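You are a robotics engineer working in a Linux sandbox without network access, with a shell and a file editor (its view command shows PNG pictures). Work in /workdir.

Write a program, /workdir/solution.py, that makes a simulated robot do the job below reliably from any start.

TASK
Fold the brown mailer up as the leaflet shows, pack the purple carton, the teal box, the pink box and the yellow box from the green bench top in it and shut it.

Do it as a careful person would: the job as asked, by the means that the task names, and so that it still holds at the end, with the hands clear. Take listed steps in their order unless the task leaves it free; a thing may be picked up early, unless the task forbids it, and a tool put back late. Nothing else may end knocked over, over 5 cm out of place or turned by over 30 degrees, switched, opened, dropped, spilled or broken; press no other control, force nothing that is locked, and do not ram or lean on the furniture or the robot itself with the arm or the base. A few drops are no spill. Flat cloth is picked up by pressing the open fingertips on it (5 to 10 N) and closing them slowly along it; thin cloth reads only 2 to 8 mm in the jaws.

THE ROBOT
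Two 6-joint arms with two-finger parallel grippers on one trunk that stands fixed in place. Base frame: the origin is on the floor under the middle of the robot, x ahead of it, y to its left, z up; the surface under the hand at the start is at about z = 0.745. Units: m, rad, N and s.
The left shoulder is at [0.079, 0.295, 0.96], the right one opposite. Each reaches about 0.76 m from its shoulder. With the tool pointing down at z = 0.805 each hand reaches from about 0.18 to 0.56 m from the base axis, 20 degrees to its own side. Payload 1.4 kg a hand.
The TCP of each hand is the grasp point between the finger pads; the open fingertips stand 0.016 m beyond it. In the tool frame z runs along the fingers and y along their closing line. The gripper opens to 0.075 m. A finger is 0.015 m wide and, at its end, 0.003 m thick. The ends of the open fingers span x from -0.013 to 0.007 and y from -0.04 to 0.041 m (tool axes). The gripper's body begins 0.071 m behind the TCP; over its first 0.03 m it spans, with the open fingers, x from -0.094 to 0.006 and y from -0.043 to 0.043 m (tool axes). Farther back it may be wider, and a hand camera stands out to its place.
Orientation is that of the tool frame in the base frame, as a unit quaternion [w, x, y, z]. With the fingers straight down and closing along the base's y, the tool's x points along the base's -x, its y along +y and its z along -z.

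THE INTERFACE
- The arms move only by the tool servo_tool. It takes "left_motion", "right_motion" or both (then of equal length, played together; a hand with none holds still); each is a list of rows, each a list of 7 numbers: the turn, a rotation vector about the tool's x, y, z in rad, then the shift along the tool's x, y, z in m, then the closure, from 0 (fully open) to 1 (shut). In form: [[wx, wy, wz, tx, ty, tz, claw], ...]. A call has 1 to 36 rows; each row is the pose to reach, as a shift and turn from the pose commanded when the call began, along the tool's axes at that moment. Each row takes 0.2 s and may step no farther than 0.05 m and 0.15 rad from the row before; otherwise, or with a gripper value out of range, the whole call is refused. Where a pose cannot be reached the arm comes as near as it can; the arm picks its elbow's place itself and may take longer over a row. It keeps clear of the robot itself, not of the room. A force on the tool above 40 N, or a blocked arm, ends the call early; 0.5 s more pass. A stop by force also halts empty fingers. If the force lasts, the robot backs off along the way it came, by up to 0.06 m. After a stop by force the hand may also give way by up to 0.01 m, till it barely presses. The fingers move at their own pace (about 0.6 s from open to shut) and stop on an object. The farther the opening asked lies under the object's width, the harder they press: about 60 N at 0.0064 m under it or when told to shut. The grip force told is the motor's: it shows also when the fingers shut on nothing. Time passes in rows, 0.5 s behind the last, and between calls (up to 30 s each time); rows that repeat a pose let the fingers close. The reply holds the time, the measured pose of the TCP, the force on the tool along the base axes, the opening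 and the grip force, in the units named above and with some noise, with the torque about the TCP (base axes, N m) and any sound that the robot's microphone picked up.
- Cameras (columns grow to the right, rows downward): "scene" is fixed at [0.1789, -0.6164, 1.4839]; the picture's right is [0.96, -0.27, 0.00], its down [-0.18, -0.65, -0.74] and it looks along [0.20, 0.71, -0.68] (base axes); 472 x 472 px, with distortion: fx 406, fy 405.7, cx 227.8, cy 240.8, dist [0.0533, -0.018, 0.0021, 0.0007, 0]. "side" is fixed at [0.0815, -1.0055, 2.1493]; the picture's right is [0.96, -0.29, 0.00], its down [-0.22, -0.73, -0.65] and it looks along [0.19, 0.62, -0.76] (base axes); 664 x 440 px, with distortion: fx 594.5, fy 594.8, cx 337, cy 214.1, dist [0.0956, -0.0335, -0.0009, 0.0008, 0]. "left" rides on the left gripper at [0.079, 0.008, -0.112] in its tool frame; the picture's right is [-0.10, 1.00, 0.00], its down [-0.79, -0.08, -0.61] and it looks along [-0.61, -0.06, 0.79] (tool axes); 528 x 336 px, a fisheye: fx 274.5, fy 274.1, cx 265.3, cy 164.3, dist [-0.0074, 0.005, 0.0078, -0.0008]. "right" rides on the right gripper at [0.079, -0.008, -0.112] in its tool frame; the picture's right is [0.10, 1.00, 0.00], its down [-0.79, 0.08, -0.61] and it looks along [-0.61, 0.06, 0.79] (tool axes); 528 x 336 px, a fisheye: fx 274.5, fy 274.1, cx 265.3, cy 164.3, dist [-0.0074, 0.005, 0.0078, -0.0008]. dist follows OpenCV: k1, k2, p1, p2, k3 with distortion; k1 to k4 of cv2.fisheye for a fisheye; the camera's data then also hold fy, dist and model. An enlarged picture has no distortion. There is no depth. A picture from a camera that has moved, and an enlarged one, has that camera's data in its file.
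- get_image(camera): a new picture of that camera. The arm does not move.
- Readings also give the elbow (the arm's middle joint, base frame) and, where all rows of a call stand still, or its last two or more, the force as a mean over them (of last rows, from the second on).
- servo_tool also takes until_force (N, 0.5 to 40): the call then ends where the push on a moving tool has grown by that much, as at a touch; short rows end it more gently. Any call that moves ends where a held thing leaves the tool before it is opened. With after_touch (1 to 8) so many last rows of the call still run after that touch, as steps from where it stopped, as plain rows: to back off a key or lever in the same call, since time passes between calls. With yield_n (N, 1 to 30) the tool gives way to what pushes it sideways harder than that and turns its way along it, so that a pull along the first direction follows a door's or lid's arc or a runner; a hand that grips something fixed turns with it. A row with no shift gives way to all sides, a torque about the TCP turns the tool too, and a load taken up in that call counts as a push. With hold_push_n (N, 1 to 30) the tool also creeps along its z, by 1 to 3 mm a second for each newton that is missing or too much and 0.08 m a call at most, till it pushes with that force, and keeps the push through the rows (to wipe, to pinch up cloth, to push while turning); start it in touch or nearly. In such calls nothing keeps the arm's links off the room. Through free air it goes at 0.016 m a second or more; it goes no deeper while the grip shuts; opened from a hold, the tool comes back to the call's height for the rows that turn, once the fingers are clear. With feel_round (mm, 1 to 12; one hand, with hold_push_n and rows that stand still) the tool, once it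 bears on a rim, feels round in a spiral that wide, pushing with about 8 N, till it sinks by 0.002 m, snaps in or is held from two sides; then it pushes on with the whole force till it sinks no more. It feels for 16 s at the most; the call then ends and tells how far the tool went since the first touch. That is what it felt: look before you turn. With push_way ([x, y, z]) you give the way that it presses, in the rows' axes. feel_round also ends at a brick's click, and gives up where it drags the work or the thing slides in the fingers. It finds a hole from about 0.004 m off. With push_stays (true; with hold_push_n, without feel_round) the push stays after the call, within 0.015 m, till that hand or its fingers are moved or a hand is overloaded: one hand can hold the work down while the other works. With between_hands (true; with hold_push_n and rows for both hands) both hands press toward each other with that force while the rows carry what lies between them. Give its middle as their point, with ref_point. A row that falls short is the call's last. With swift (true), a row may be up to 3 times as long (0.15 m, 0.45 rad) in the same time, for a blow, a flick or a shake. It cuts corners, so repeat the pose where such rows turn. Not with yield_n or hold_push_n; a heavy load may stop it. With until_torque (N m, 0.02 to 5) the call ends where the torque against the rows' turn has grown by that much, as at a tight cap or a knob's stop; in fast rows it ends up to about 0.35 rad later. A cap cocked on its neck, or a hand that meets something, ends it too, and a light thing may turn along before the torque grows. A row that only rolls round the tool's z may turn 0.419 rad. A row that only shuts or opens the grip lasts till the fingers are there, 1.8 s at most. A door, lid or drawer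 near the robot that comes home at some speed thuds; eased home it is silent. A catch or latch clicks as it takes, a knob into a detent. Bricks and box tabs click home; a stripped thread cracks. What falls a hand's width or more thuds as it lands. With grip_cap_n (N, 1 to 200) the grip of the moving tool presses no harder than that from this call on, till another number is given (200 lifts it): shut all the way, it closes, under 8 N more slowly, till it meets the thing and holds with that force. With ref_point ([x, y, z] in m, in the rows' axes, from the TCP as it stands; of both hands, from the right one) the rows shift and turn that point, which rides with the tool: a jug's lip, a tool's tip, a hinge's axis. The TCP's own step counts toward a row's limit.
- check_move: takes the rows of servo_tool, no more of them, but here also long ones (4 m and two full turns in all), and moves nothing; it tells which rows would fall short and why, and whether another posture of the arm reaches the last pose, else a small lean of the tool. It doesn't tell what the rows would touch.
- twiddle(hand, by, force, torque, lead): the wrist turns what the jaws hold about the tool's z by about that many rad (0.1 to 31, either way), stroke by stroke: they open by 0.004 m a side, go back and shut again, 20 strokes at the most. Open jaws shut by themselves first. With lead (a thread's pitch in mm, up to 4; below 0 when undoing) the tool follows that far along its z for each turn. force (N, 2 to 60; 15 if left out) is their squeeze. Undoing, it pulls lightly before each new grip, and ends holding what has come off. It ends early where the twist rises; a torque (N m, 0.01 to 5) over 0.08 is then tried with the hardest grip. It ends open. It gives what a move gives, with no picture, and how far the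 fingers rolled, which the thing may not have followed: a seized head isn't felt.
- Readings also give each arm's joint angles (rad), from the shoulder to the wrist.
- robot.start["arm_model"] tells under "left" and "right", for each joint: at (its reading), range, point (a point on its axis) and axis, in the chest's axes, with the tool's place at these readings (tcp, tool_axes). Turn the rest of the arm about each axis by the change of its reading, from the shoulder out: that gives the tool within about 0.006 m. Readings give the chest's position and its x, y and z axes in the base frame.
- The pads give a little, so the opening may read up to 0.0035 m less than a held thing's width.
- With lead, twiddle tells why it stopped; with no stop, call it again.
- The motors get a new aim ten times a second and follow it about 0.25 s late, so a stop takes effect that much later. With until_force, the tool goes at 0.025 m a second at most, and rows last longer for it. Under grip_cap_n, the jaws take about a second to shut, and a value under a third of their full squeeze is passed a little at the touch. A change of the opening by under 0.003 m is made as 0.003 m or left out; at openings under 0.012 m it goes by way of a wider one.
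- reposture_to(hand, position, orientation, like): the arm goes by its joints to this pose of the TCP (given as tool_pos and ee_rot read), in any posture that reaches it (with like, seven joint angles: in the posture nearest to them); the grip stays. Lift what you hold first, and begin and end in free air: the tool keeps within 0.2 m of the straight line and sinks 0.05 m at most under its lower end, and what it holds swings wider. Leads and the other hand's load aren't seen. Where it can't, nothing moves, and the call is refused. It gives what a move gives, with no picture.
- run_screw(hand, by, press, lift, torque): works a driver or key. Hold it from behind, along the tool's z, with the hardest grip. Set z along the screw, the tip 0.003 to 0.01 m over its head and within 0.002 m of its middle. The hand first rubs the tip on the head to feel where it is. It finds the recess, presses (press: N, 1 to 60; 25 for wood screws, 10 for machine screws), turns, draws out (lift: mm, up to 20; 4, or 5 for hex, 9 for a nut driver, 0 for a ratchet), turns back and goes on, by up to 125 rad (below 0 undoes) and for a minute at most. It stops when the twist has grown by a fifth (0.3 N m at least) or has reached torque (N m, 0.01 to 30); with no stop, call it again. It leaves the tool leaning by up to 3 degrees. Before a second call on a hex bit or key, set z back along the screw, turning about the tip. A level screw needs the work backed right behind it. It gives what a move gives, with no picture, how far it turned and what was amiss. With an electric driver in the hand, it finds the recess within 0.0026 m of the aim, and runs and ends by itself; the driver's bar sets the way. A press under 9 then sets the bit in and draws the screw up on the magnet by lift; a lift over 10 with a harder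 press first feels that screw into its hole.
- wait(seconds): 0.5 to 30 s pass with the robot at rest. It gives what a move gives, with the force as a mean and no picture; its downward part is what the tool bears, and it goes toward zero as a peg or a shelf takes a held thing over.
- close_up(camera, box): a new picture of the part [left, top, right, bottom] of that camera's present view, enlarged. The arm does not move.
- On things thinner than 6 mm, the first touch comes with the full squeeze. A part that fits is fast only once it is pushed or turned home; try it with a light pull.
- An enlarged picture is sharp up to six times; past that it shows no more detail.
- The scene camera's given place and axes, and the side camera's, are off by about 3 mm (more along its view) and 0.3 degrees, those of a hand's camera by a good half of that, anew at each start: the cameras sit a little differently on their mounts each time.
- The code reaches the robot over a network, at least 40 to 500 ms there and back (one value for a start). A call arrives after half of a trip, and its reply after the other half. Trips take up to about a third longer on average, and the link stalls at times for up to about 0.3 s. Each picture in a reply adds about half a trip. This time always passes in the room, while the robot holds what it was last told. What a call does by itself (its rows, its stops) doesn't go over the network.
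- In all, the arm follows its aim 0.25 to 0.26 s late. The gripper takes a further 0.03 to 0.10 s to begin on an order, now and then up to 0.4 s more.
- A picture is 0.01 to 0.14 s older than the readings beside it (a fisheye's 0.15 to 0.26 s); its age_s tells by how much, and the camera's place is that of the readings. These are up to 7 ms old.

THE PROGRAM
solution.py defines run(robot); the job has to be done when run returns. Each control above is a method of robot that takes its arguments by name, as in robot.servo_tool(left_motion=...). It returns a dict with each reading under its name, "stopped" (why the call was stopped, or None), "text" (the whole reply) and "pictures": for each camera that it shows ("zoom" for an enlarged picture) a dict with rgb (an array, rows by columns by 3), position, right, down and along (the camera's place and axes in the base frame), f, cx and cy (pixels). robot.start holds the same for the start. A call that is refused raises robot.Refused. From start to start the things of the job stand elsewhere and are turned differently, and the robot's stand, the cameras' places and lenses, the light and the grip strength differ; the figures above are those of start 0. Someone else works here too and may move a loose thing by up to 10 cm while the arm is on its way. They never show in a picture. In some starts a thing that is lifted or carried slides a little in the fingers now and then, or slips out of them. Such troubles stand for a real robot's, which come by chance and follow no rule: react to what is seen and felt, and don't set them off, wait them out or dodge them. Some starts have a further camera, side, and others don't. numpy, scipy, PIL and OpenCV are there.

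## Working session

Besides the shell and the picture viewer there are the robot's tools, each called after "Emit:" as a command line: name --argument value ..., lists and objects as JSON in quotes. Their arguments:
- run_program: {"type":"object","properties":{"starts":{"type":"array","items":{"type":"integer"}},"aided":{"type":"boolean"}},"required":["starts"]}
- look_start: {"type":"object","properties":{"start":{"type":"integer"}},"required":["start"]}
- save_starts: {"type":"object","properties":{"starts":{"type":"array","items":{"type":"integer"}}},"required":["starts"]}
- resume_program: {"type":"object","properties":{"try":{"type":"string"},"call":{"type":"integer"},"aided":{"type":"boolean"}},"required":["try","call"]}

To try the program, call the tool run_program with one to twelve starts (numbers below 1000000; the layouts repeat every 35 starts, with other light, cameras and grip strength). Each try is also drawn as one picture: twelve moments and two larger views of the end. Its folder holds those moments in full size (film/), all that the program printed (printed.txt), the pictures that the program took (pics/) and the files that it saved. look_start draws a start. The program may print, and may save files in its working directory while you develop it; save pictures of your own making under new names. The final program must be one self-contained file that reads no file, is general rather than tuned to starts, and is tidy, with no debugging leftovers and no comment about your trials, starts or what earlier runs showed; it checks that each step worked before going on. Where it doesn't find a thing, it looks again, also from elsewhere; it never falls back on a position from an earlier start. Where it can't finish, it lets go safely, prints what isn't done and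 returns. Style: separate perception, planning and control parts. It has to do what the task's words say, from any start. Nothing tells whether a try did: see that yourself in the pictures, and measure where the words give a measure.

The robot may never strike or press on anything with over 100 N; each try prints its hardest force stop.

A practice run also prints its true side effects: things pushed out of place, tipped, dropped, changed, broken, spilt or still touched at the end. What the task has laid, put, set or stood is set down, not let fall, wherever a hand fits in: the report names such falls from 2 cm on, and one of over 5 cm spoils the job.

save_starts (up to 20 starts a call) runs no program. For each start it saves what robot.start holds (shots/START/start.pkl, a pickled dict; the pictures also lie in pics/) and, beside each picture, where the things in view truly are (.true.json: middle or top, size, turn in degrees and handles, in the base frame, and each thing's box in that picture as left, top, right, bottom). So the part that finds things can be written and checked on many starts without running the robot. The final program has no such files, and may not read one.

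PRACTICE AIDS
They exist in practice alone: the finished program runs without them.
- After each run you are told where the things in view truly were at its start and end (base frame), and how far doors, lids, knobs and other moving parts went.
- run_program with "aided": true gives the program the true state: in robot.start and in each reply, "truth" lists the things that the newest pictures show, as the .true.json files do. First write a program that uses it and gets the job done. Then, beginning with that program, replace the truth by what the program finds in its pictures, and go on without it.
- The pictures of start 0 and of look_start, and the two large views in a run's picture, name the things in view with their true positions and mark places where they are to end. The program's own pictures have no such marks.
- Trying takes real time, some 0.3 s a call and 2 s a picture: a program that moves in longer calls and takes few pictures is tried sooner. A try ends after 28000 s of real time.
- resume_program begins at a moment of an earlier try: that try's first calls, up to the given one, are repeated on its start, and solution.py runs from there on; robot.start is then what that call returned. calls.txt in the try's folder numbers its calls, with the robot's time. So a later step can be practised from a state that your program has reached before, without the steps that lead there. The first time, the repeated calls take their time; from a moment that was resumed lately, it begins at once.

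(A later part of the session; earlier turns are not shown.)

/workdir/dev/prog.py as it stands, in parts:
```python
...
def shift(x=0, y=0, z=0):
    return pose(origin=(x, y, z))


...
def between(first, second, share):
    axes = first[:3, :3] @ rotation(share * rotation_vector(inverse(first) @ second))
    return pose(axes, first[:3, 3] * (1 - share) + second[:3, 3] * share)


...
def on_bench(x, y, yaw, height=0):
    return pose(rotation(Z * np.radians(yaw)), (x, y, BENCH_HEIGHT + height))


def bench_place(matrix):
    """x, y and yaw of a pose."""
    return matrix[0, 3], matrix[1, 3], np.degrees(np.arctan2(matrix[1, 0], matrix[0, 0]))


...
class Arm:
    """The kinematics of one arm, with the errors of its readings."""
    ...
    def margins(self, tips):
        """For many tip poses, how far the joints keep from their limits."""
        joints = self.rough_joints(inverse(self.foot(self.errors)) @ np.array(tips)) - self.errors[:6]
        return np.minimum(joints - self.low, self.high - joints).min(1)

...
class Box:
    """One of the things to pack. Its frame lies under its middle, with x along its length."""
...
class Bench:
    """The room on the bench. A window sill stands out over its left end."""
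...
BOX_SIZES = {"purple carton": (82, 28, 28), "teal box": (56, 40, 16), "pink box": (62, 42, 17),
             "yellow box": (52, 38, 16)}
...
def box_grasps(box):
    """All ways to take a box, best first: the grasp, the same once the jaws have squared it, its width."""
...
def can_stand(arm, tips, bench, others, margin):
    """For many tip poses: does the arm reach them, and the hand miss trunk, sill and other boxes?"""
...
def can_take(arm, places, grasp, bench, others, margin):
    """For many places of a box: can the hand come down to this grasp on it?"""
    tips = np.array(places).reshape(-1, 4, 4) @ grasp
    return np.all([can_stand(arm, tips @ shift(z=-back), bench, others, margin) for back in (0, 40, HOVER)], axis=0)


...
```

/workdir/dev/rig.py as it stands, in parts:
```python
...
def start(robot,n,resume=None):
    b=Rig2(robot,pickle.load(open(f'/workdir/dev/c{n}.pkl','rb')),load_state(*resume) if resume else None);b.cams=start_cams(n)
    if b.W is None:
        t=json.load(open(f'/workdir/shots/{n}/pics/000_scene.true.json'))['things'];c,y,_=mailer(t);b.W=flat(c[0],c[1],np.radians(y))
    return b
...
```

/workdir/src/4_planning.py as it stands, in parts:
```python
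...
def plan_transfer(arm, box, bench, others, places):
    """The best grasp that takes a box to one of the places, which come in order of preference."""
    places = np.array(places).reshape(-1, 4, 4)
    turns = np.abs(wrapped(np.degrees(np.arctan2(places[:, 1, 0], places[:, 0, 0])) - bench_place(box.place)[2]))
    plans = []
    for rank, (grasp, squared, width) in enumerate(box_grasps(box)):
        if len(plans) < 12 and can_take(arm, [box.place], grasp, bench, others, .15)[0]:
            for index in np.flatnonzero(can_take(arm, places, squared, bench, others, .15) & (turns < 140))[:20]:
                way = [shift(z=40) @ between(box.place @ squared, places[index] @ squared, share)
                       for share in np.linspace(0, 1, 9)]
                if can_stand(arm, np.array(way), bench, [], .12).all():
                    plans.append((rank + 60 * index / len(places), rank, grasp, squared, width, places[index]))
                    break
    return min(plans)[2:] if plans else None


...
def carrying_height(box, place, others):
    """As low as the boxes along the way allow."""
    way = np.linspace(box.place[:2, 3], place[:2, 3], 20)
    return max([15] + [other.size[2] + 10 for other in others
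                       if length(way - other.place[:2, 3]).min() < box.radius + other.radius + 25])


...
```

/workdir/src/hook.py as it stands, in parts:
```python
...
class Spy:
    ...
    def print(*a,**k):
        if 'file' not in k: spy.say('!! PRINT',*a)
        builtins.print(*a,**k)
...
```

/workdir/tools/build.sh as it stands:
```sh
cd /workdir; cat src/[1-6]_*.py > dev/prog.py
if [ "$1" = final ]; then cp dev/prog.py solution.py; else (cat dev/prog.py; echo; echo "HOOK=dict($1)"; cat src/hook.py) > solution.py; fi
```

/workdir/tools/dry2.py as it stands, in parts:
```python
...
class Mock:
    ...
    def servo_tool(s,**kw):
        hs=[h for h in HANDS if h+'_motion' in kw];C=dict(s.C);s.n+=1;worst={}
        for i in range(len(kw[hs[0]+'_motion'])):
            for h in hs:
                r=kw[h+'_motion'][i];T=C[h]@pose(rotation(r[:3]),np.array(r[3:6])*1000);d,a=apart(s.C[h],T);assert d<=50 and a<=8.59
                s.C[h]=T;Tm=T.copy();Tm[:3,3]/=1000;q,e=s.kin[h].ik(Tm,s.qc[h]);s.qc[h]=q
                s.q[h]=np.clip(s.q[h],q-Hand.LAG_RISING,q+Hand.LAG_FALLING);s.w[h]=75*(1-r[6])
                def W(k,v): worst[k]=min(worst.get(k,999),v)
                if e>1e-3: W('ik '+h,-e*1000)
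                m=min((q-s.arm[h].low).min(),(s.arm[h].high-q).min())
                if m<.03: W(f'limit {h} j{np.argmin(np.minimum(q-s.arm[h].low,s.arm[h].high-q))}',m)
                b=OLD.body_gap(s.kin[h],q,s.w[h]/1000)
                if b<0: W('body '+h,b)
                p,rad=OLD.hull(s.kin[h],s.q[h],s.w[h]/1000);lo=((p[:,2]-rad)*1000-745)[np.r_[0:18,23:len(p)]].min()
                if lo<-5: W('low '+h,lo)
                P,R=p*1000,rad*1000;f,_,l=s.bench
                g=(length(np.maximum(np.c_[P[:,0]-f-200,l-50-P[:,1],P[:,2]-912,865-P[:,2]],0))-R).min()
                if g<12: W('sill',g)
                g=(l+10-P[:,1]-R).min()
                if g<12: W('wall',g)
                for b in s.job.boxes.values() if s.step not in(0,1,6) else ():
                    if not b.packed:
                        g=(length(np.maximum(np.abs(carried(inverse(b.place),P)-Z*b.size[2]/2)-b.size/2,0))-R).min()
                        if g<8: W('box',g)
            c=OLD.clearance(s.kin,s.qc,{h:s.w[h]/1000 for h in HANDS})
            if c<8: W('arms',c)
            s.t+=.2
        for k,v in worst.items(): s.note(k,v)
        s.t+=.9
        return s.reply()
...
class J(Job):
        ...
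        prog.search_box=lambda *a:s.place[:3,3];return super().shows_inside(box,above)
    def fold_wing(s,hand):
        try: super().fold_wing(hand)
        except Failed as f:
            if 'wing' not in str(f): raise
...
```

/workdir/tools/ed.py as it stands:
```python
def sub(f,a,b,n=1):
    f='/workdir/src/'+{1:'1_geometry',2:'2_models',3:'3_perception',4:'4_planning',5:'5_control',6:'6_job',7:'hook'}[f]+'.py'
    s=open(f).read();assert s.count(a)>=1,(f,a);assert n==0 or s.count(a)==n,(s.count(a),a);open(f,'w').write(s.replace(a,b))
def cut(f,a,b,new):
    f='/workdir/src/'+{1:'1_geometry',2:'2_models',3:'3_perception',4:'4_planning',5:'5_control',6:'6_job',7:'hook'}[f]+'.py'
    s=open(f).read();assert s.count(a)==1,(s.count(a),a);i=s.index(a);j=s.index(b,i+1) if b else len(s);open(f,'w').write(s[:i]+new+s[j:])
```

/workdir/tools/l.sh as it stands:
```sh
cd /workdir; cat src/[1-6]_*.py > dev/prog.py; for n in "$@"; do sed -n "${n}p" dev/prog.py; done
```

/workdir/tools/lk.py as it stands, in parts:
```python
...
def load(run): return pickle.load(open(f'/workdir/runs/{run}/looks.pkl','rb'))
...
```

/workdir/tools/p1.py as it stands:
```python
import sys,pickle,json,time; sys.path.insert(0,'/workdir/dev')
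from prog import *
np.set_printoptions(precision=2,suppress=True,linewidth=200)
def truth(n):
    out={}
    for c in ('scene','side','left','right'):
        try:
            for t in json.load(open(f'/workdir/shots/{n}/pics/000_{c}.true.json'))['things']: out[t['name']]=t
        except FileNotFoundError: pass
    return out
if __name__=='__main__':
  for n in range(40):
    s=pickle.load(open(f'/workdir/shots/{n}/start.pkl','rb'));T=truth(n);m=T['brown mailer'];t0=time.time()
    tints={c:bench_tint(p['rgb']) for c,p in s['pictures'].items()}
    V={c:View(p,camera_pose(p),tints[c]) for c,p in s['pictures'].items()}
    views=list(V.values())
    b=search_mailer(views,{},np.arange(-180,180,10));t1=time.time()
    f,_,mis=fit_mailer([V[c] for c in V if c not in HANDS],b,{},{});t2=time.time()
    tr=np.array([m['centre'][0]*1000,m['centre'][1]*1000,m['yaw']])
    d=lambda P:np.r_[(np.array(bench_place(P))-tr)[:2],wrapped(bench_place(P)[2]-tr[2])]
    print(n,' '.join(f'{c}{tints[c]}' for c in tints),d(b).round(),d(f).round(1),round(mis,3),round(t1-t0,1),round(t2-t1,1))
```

```bash
cd /workdir; sed -i 's/^    def fold_wing(s,hand):/    def roll_side(s,hand,*a):\n        s.robot.fat=True;super().roll_side(hand,*a);s.robot.fat=False\n    def fold_wing(s,hand):/; s/s.w\[h\]=75\*(1-r\[6\])/s.w[h]=max(75*(1-r[6]),8.8*getattr(s,"fat",0))/' tools/dry2.py; cat > /tmp/t1.py <<'EOF'
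import sys,pickle; sys.path.insert(0,'/workdir/dev'); sys.path.insert(0,'/workdir/tools')
from prog import *
from p1 import truth
for n in (21,25,26,27,32):
    T=truth(n);st=pickle.load(open(f'/workdir/shots/{n}/start.pkl','rb'))
    for k,s in BOX_SIZES.items():
        t=T.get(k)
        if not t or t['centre'][0]>.27: continue
        b=Box(k,s);b.place=on_bench(t['centre'][0]*1000,t['centre'][1]*1000,t['yaw']+90);h='left' if t['centre'][1]>0 else 'right';arm=Arm(h,st);B=Bench(140,630,600)
        print(n,k,np.round(bench_place(b.place)))
        for g,sq,w in box_grasps(b):
            if can_take(arm,[b.place],g,B,[],.05)[0]:
                tip=b.place@g;print('   z',tip[:3,2].round(2),'m',arm.margins([tip@shift(z=-k) for k in(0,40,85)]).round(2),[(round(arm.margins([shift(z=z)@b.place@sq])[0],2),bool(can_stand(arm,np.array([shift(z=z)@b.place@sq]),B,[],-1)[0])) for z in(15,40)])
        print()
EOF
python3 /tmp/t1.py | sed 's/np.float64//g' | awk '/^[0-9]/{c=0} {c++; if(c<9)print}'
```

```text
21 purple carton [ 205. -401.  -41.]
   z [-0.38  0.33 -0.87] m [0.62 0.46 0.29] [((0.58), True), ((0.49), False)]
   z [-0.46  0.4  -0.79] m [0.48 0.33 0.15] [((0.44), True), ((0.37), False)]
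   z [-0.45  0.22 -0.87] m [0.63 0.47 0.29] [((0.58), True), ((0.49), False)]
   z [-0.55  0.27 -0.79] m [0.49 0.33 0.15] [((0.44), True), ((0.37), False)]
   z [-0.49  0.1  -0.87] m [0.65 0.49 0.31] [((0.58), True), ((0.49), False)]
   z [-0.6   0.12 -0.79] m [0.51 0.36 0.18] [((0.44), True), ((0.37), False)]

25 teal box [ 204. -155. -127.]
   z [-0.37 -0.34 -0.87] m [0.56 0.41 0.23] [((0.52), False), ((0.45), False)]
   z [-0.45 -0.42 -0.79] m [0.41 0.26 0.08] [((0.38), False), ((0.31), False)]
   z [-0.4   0.3  -0.87] m [0.72 0.78 0.57] [((0.72), True), ((0.73), True)]
   z [-0.49  0.37 -0.79] m [0.81 0.68 0.49] [((0.81), True), ((0.72), True)]
   z [-0.52 -0.34 -0.79] m [0.42 0.27 0.09] [((0.38), False), ((0.31), False)]

25 pink box [234. 367.  74.]
   z [-0.08 -0.16 -0.98] m [0.63 0.7  0.65] [((0.61), False), ((0.64), False)]
   z [-0.15 -0.31 -0.94] m [0.78 0.71 0.52] [((0.74), False), ((0.76), False)]
   z [-0.2  -0.28 -0.94] m [0.82 0.68 0.49] [((0.74), False), ((0.76), False)]
   z [-0.48  0.14 -0.87] m [0.69 0.53 0.35] [((0.64), True), ((0.56), True)]
   z [-0.59  0.17 -0.79] m [0.55 0.39 0.22] [((0.51), True), ((0.44), True)]

26 teal box [ 219. -186.   43.]
   z [-0.37 -0.34 -0.87] m [0.59 0.44 0.26] [((0.55), True), ((0.47), True)]
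   z [-0.45 -0.42 -0.79] m [0.44 0.29 0.11] [((0.4), True), ((0.34), True)]
   z [-0.42 -0.27 -0.87] m [0.59 0.43 0.26] [((0.55), True), ((0.47), True)]
   z [-0.3  -0.4  -0.87] m [0.61 0.45 0.27] [((0.55), True), ((0.47), True)]
   z [-0.52 -0.34 -0.79] m [0.44 0.28 0.11] [((0.4), True), ((0.34), True)]
   z [-0.37 -0.49 -0.79] m [0.46 0.3  0.12] [((0.4), True), ((0.34), True)]
   z [-0.34  0.37 -0.87] m [0.68 0.76 0.58] [((0.68), True), ((0.7), True)]
27 teal box [ 217. -268.  -94.]
   z [-0.5   0.03 -0.87] m [0.7  0.53 0.35] [((0.65), True), ((0.56), True)]
   z [-0.61  0.04 -0.79] m [0.56 0.4  0.22] [((0.52), True), ((0.44), True)]

27 yellow box [206. 331.  86.]
   z [-0.61  0.04 -0.79] m [0.59 0.43 0.25] [((0.55), True), ((0.47), True)]

32 purple carton [ 238. -206. -148.]
   z [-0.29 -0.18 -0.94] m [0.74 0.58 0.41] [((0.69), True), ((0.6), True)]
   z [-0.42 -0.26 -0.87] m [0.56 0.4  0.22] [((0.51), True), ((0.43), True)]
   z [-0.52 -0.33 -0.79] m [0.41 0.25 0.07] [((0.37), True), ((0.3), True)]
   z [-0.33 -0.1  -0.94] m [0.75 0.59 0.41] [((0.69), True), ((0.6), True)]
   z [-0.23 -0.25 -0.94] m [0.76 0.6  0.42] [((0.69), True), ((0.6), True)]
   z [-0.48 -0.15 -0.87] m [0.56 0.41 0.23] [((0.51), True), ((0.43), True)]
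   z [-0.34 -0.37 -0.87] m [0.58 0.42 0.24] [((0.51), True), ((0.43), True)]
```

```bash
cd /workdir; cat > /tmp/e1.py <<'EOF'
import sys; sys.path.insert(0,'/workdir/tools')
from ed import *
sub(4,'''                way = [shift(z=40) @ between(box.place @ squared, places[index] @ squared, share)
                       for share in np.linspace(0, 1, 9)]
                if can_stand(arm, np.array(way), bench, [], .12).all():''','''                way = np.array([between(box.place @ squared, places[index] @ squared, share)
                                for share in np.linspace(0, 1, 9)])
                lifted = shift(z=carrying_height(box, places[index], others)) @ way
                if can_stand(arm, shift(z=20) @ way, bench, [], .1).all() and arm.margins(lifted).min() > .1:''')
EOF
python3 /tmp/e1.py; sh tools/l.sh; (time python3 -u tools/dry2.py > /tmp/d1.txt 2>&1) 2>&1 | grep real; grep -v "^[0-9].*\] *$" /tmp/d1.txt | cut -c1-250; grep "^[0-9]" /tmp/d1.txt | cut -c1-100 | head -8
```

```text
real	3m30.843s
0 [52, 109, 158, 60, 131, 86, 123, 110] 271 [185. 675. 630.] piLyeLteRteLpuRpuL [ 530  440 -165] [440 440  15] [280 440  60] [ 360  440 -165] puLpiLteLyeL 
1 [53, 112, 108, 60, 131, 86, 122, 110] 251 [185. 675. 665.] yeLpiLteRteLpuRpuL [ 530  440 -165] [ 440  440 -165] [ 360  440 -165] [ 280  440 -120] puLpiLteLyeL 
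2 [53, 111, 123, 61, 131, 86, 124, 110] 256 [235. 725. 550.] yeLpiLpuRpuLteRteL [455 420  15] [ 545  420 -165] [ 365  420 -165] [ 285  420 -105] puLpiLteLyeL 
3 [52, 114, 121, 60, 131, 86, 123, 110] 256 [180. 670. 655.] piLyeLteRteLpuRpuL [ 530  440 -165] [ 440  440 -165] [280 440  60] [360 440  30] puLpiLteLyeL 
4 [52, 108, 108, 60, 131, 86, 125, 110] 251 [185. 675. 650.] yeLpiLpuRpuLteRteL [450 440  15] [540 440  15] [ 360  440 -165] [280 440  90] puLpiLteLyeL 
5 [52, 114, 123, 61, 131, 86, 146, 110] 264 [165. 655. 545.] yeLpiLpuRpuLteRteL [480 415  15] [ 570  415 -165] [280 415  75] [390 415 -90] puLpiLteLyeL 
6 [52, 113, 109, 60, 131, 86, 123, 110] 251 [190. 680. 635.] piLyeLpuRpuLteRteL [ 450  440 -165] [ 540  440 -165] [280 440  60] [360 440  15] puLpiLteLyeL 
7 [53, 127, 109, 60, 131, 86, 122, 110] 255 [275. 765. 605.] yeLpiLteRteL<p>puRpuL [565 410  15] [485 440  15] [ 405  440 -165] [ 325  440 -120] puLpiLteLyeL 
8 [53, 111, 108, 60, 131, 86, 123, 110] 251 [215. 705. 645.] piLyeLpuRpuLteRteL [ 450  440 -165] [ 540  440 -165] [ 280  440 -120] [ 360  440 -165] puLpiLteLyeL 
9 [54, 118, 124, 61, 131, 86, 140, 110] 263 [280. 770. 510.] piLyeLpuRpuLteRteL [530 380  15] [ 620  380 -165] [360 380  15] [440 380  15] puLpiLteLyeL 
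10 [52, 111, 109, 60, 131, 86, 124, 110] 251 [240. 730. 555.] yeLpiLpuRpuLteRteL [ 460  425 -165] [ 550  425 -165] [370 425  30] [ 290  425 -105] puLpiLteLyeL 
11 [53, 114, 123, 60, 131, 86, 122, 110] 256 [225. 715. 730.] yeLpiLpuRpuLteRteL [450 440  15] [ 540  440 -165] [ 360  440 -165] [ 280  440 -120] puLpiLteLyeL 
12 [53, 114, 108, 60, 131, 86, 124, 110] 251 [270. 760. 550.] yeLpiLpuRpuLteRteL [ 490  420 -165] [ 580  420 -165] [400 420  15] [320 420  75] puLpiLteLyeL 
13 [52, 110, 108, 60, 131, 86, 122, 110] 251 [185. 675. 600.] yeLpiLpuRpuLteRteL [ 510  440 -165] [ 600  440 -165] [ 420  440 -165] [340 440  30] puLpiLteLyeL 
14 [53, 138, 109, 60, 131, 86, 123, 110] 256 [285. 775. 550.] yeL<p>piLpuRpuLteRteL [525 420  15] [ 615  420 -165] [435 420  15] [355 420  15] puLpiLteLyeL 
15 [53, 109, 109, 61, 131, 86, 124, 110] 251 [280. 770. 550.] yeLpiLpuRpuLteRteL [ 500  420 -165] [ 590  420 -165] [ 410  420 -165] [ 330  420 -105] puLpiLteLyeL 
16 [53, 119, 109, 60, 131, 86, 122, 110] 251 [130. 620. 650.] yeLpiLpuRpuLteRteL [450 440  15] [ 540  440 -165] [ 360  440 -165] [280 440  60] puLpiLteLyeL 
17 [53, 116, 96, 60, 131, 86, 123, 110] 246 [290. 780. 655.] yeLpiLpuRpuLteRteL [ 510  440 -165] [ 600  440 -165] [420 440  45] [ 340  440 -150] puLpiLteLyeL 
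18 [53, 109, 110, 61, 131, 86, 142, 110] 258 [175. 665. 540.] yeLpiLpuRpuLteRteL [ 450  410 -165] [ 540  410 -165] [360 410  45] [ 280  410 -105] puLpiLteLyeL 
19 [52, 134, 96, 60, 131, 86, 139, 110] 257 [280. 770. 515.] yeLpiLteRteL<p>puRpuL [580 325  15] [520 385  15] [440 385  15] [ 360  385 -165] puLpiLteLyeL 
20 [54, 114, 110, 60, 131, 86, 122, 110] 251 [275. 765. 705.] yeLpiLpuRpuLteRteL [ 495  440 -165] [585 440  15] [405 440  15] [ 325  440 -135] puLpiLteLyeL 
21 [53, 112, 110, 61, 131, 87, 141, 110] 259 [140. 630. 500.] piLyeLpuRpuLteRteL [450 370  15] [540 370  15] [280 370  75] [ 360  370 -165] puLpiLteLyeL 
22 [52, 112, 109, 61, 131, 86, 142, 110] 258 [285. 775. 510.] yeLpiLpuRpuLteRteL [505 380  15] [ 595  380 -165] [415 380  15] [335 380  75] puLpiLteLyeL 
23 [53, 114, 107, 60, 131, 86, 126, 110] 253 [135. 625. 595.] piLyeLpuRpuLteRteL [ 450  440 -165] [540 440  15] [280 440  90] [ 360  440 -165] puLpiLteLyeL 
24 [54, 114, 109, 60, 131, 86, 123, 110] 251 [280. 770. 680.] piLyeLpuRpuLteRteL [500 440  15] [590 440  15] [ 330  440 -135] [ 410  440 -165] puLpiLteLyeL 
25 [53, 114, 153, 60, 131, 86, 128, 110] 267 [140. 630. 655.] piLyeLteRteLpuRpuL [490 440  15] [ 360  440 -165] [420 500 -60] [ 280  440 -120] puLpiLteLyeL 
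26 [52, 106, 94, 60, 131, 86, 123, 110] 246 [150. 640. 565.] yeLpiLteRteLpuRpuL [580 375  15] [520 435  15] [440 435  15] [360 435  15] puLpiLteLyeL 
27 [53, 104, 95, 60, 131, 86, 122, 110] 246 [150. 640. 610.] yeLpiLteRteLpuRpuL [ 530  440 -165] [ 440  440 -165] [360 440  15] [280 440  60] puLpiLteLyeL 
28 [53, 111, 95, 60, 131, 86, 127, 110] 247 [240. 730. 675.] piLyeLpuRpuLteRteL [460 440  15] [ 550  440 -165] [290 440 105] [370 440  15] puLpiLteLyeL 
29 [53, 110, 109, 60, 131, 86, 122, 110] 251 [275. 765. 655.] yeLpiLpuRpuLteRteL [495 440  15] [ 585  440 -165] [ 405  440 -165] [325 440  45] puLpiLteLyeL 
30 [53, 107, 108, 60, 131, 86, 122, 110] 251 [190. 680. 645.] yeLpiLpuRpuLteRteL [450 440  15] [540 440  15] [ 360  440 -165] [280 440  60] puLpiLteLyeL 
31 [53, 112, 108, 60, 131, 86, 122, 110] 251 [235. 725. 648.] yeLpiLpuRpuLteRteL [ 455  440 -165] [ 545  440 -165] [365 440  15] [285 440  60] puLpiLteLyeL 
32 [53, 112, 124, 60, 131, 86, 123, 110] 256 [140. 630. 595.] piLyeLpuRpuLteRteL [450 440  15] [540 440  15] [ 280  440 -120] [360 440  15] puLpiLteLyeL 
33 [53, 112, 122, 60, 131, 86, 122, 110] 256 [185. 675. 655.] yeLpiLpuRpuLteRteL [ 450  440 -165] [ 540  440 -165] [360 440  15] [ 280  440 -120] puLpiLteLyeL 
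34 [53, 111, 122, 60, 131, 86, 125, 110] 256 [190. 680. 570.] piLyeLpuRpuLteRteL [530 440  15] [280 440 -75] [360 440   0] [ 440  440 -165] puLpiLteLyeL 
('low left', 'turn_back_wall:1692/attempt:1671') 35 [(-14.45, 21), (-13.97, 22), (-13.93, 9), (-13.68, 19)]
('low left', 'turn_back_wall:1695/attempt:1671') 35 [(-8.77, 21), (-8.34, 9), (-8.34, 22), (-8.12, 19)]
('box', 'roll_side:1773/attempt:1744') 23 [(4.28, 28), (4.29, 32), (4.34, 6), (4.35, 11)]
('box', 'roll_side:1775/attempt:1744') 15 [(6.99, 28), (7.0, 32), (7.06, 6), (7.06, 25)]
('low left', 'draw_nearer:1498/park:1573') 1 [(-11.56, 14)]
('box', 'fold_ear:1730/attempt:1712') 1 [(7.71, 19)]
('body right', 'pick:1518/transfer:1545') 2 [(-6.48, 25), (-1.85, 21)]
('sill', 'travel:1492/hover:1507') 1 [(8.03, 25)]
('sill', 'pick:1518/transfer:1545') 1 [(9.53, 25)]
('body right', 'push_front_wall:1656/attempt:1618') 2 [(-1.22, 32), (-1.1, 27)]
('body right', 'push_front_wall:1657/attempt:1618') 2 [(-1.71, 32), (-1.61, 27)]
0 [52, 109, 158, 60, 131, 86, 123, 110] 271 [185. 675. 630.] piLyeLteRteLpuRpuL [ 530  440 -165] [44
1 [53, 112, 108, 60, 131, 86, 122, 110] 251 [185. 675. 665.] yeLpiLteRteLpuRpuL [ 530  440 -165] [ 4
2 [53, 111, 123, 61, 131, 86, 124, 110] 256 [235. 725. 550.] yeLpiLpuRpuLteRteL [455 420  15] [ 545 
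3 [52, 114, 121, 60, 131, 86, 123, 110] 256 [180. 670. 655.] piLyeLteRteLpuRpuL [ 530  440 -165] [ 4
4 [52, 108, 108, 60, 131, 86, 125, 110] 251 [185. 675. 650.] yeLpiLpuRpuLteRteL [450 440  15] [540 4
5 [52, 114, 123, 61, 131, 86, 146, 110] 264 [165. 655. 545.] yeLpiLpuRpuLteRteL [480 415  15] [ 570 
6 [52, 113, 109, 60, 131, 86, 123, 110] 251 [190. 680. 635.] piLyeLpuRpuLteRteL [ 450  440 -165] [ 5
7 [53, 127, 109, 60, 131, 86, 122, 110] 255 [275. 765. 605.] yeLpiLteRteL<p>puRpuL [565 410  15] [48
```

```bash
cd /workdir; sh tools/build.sh "fix=1"
```

```text
(no output)
```

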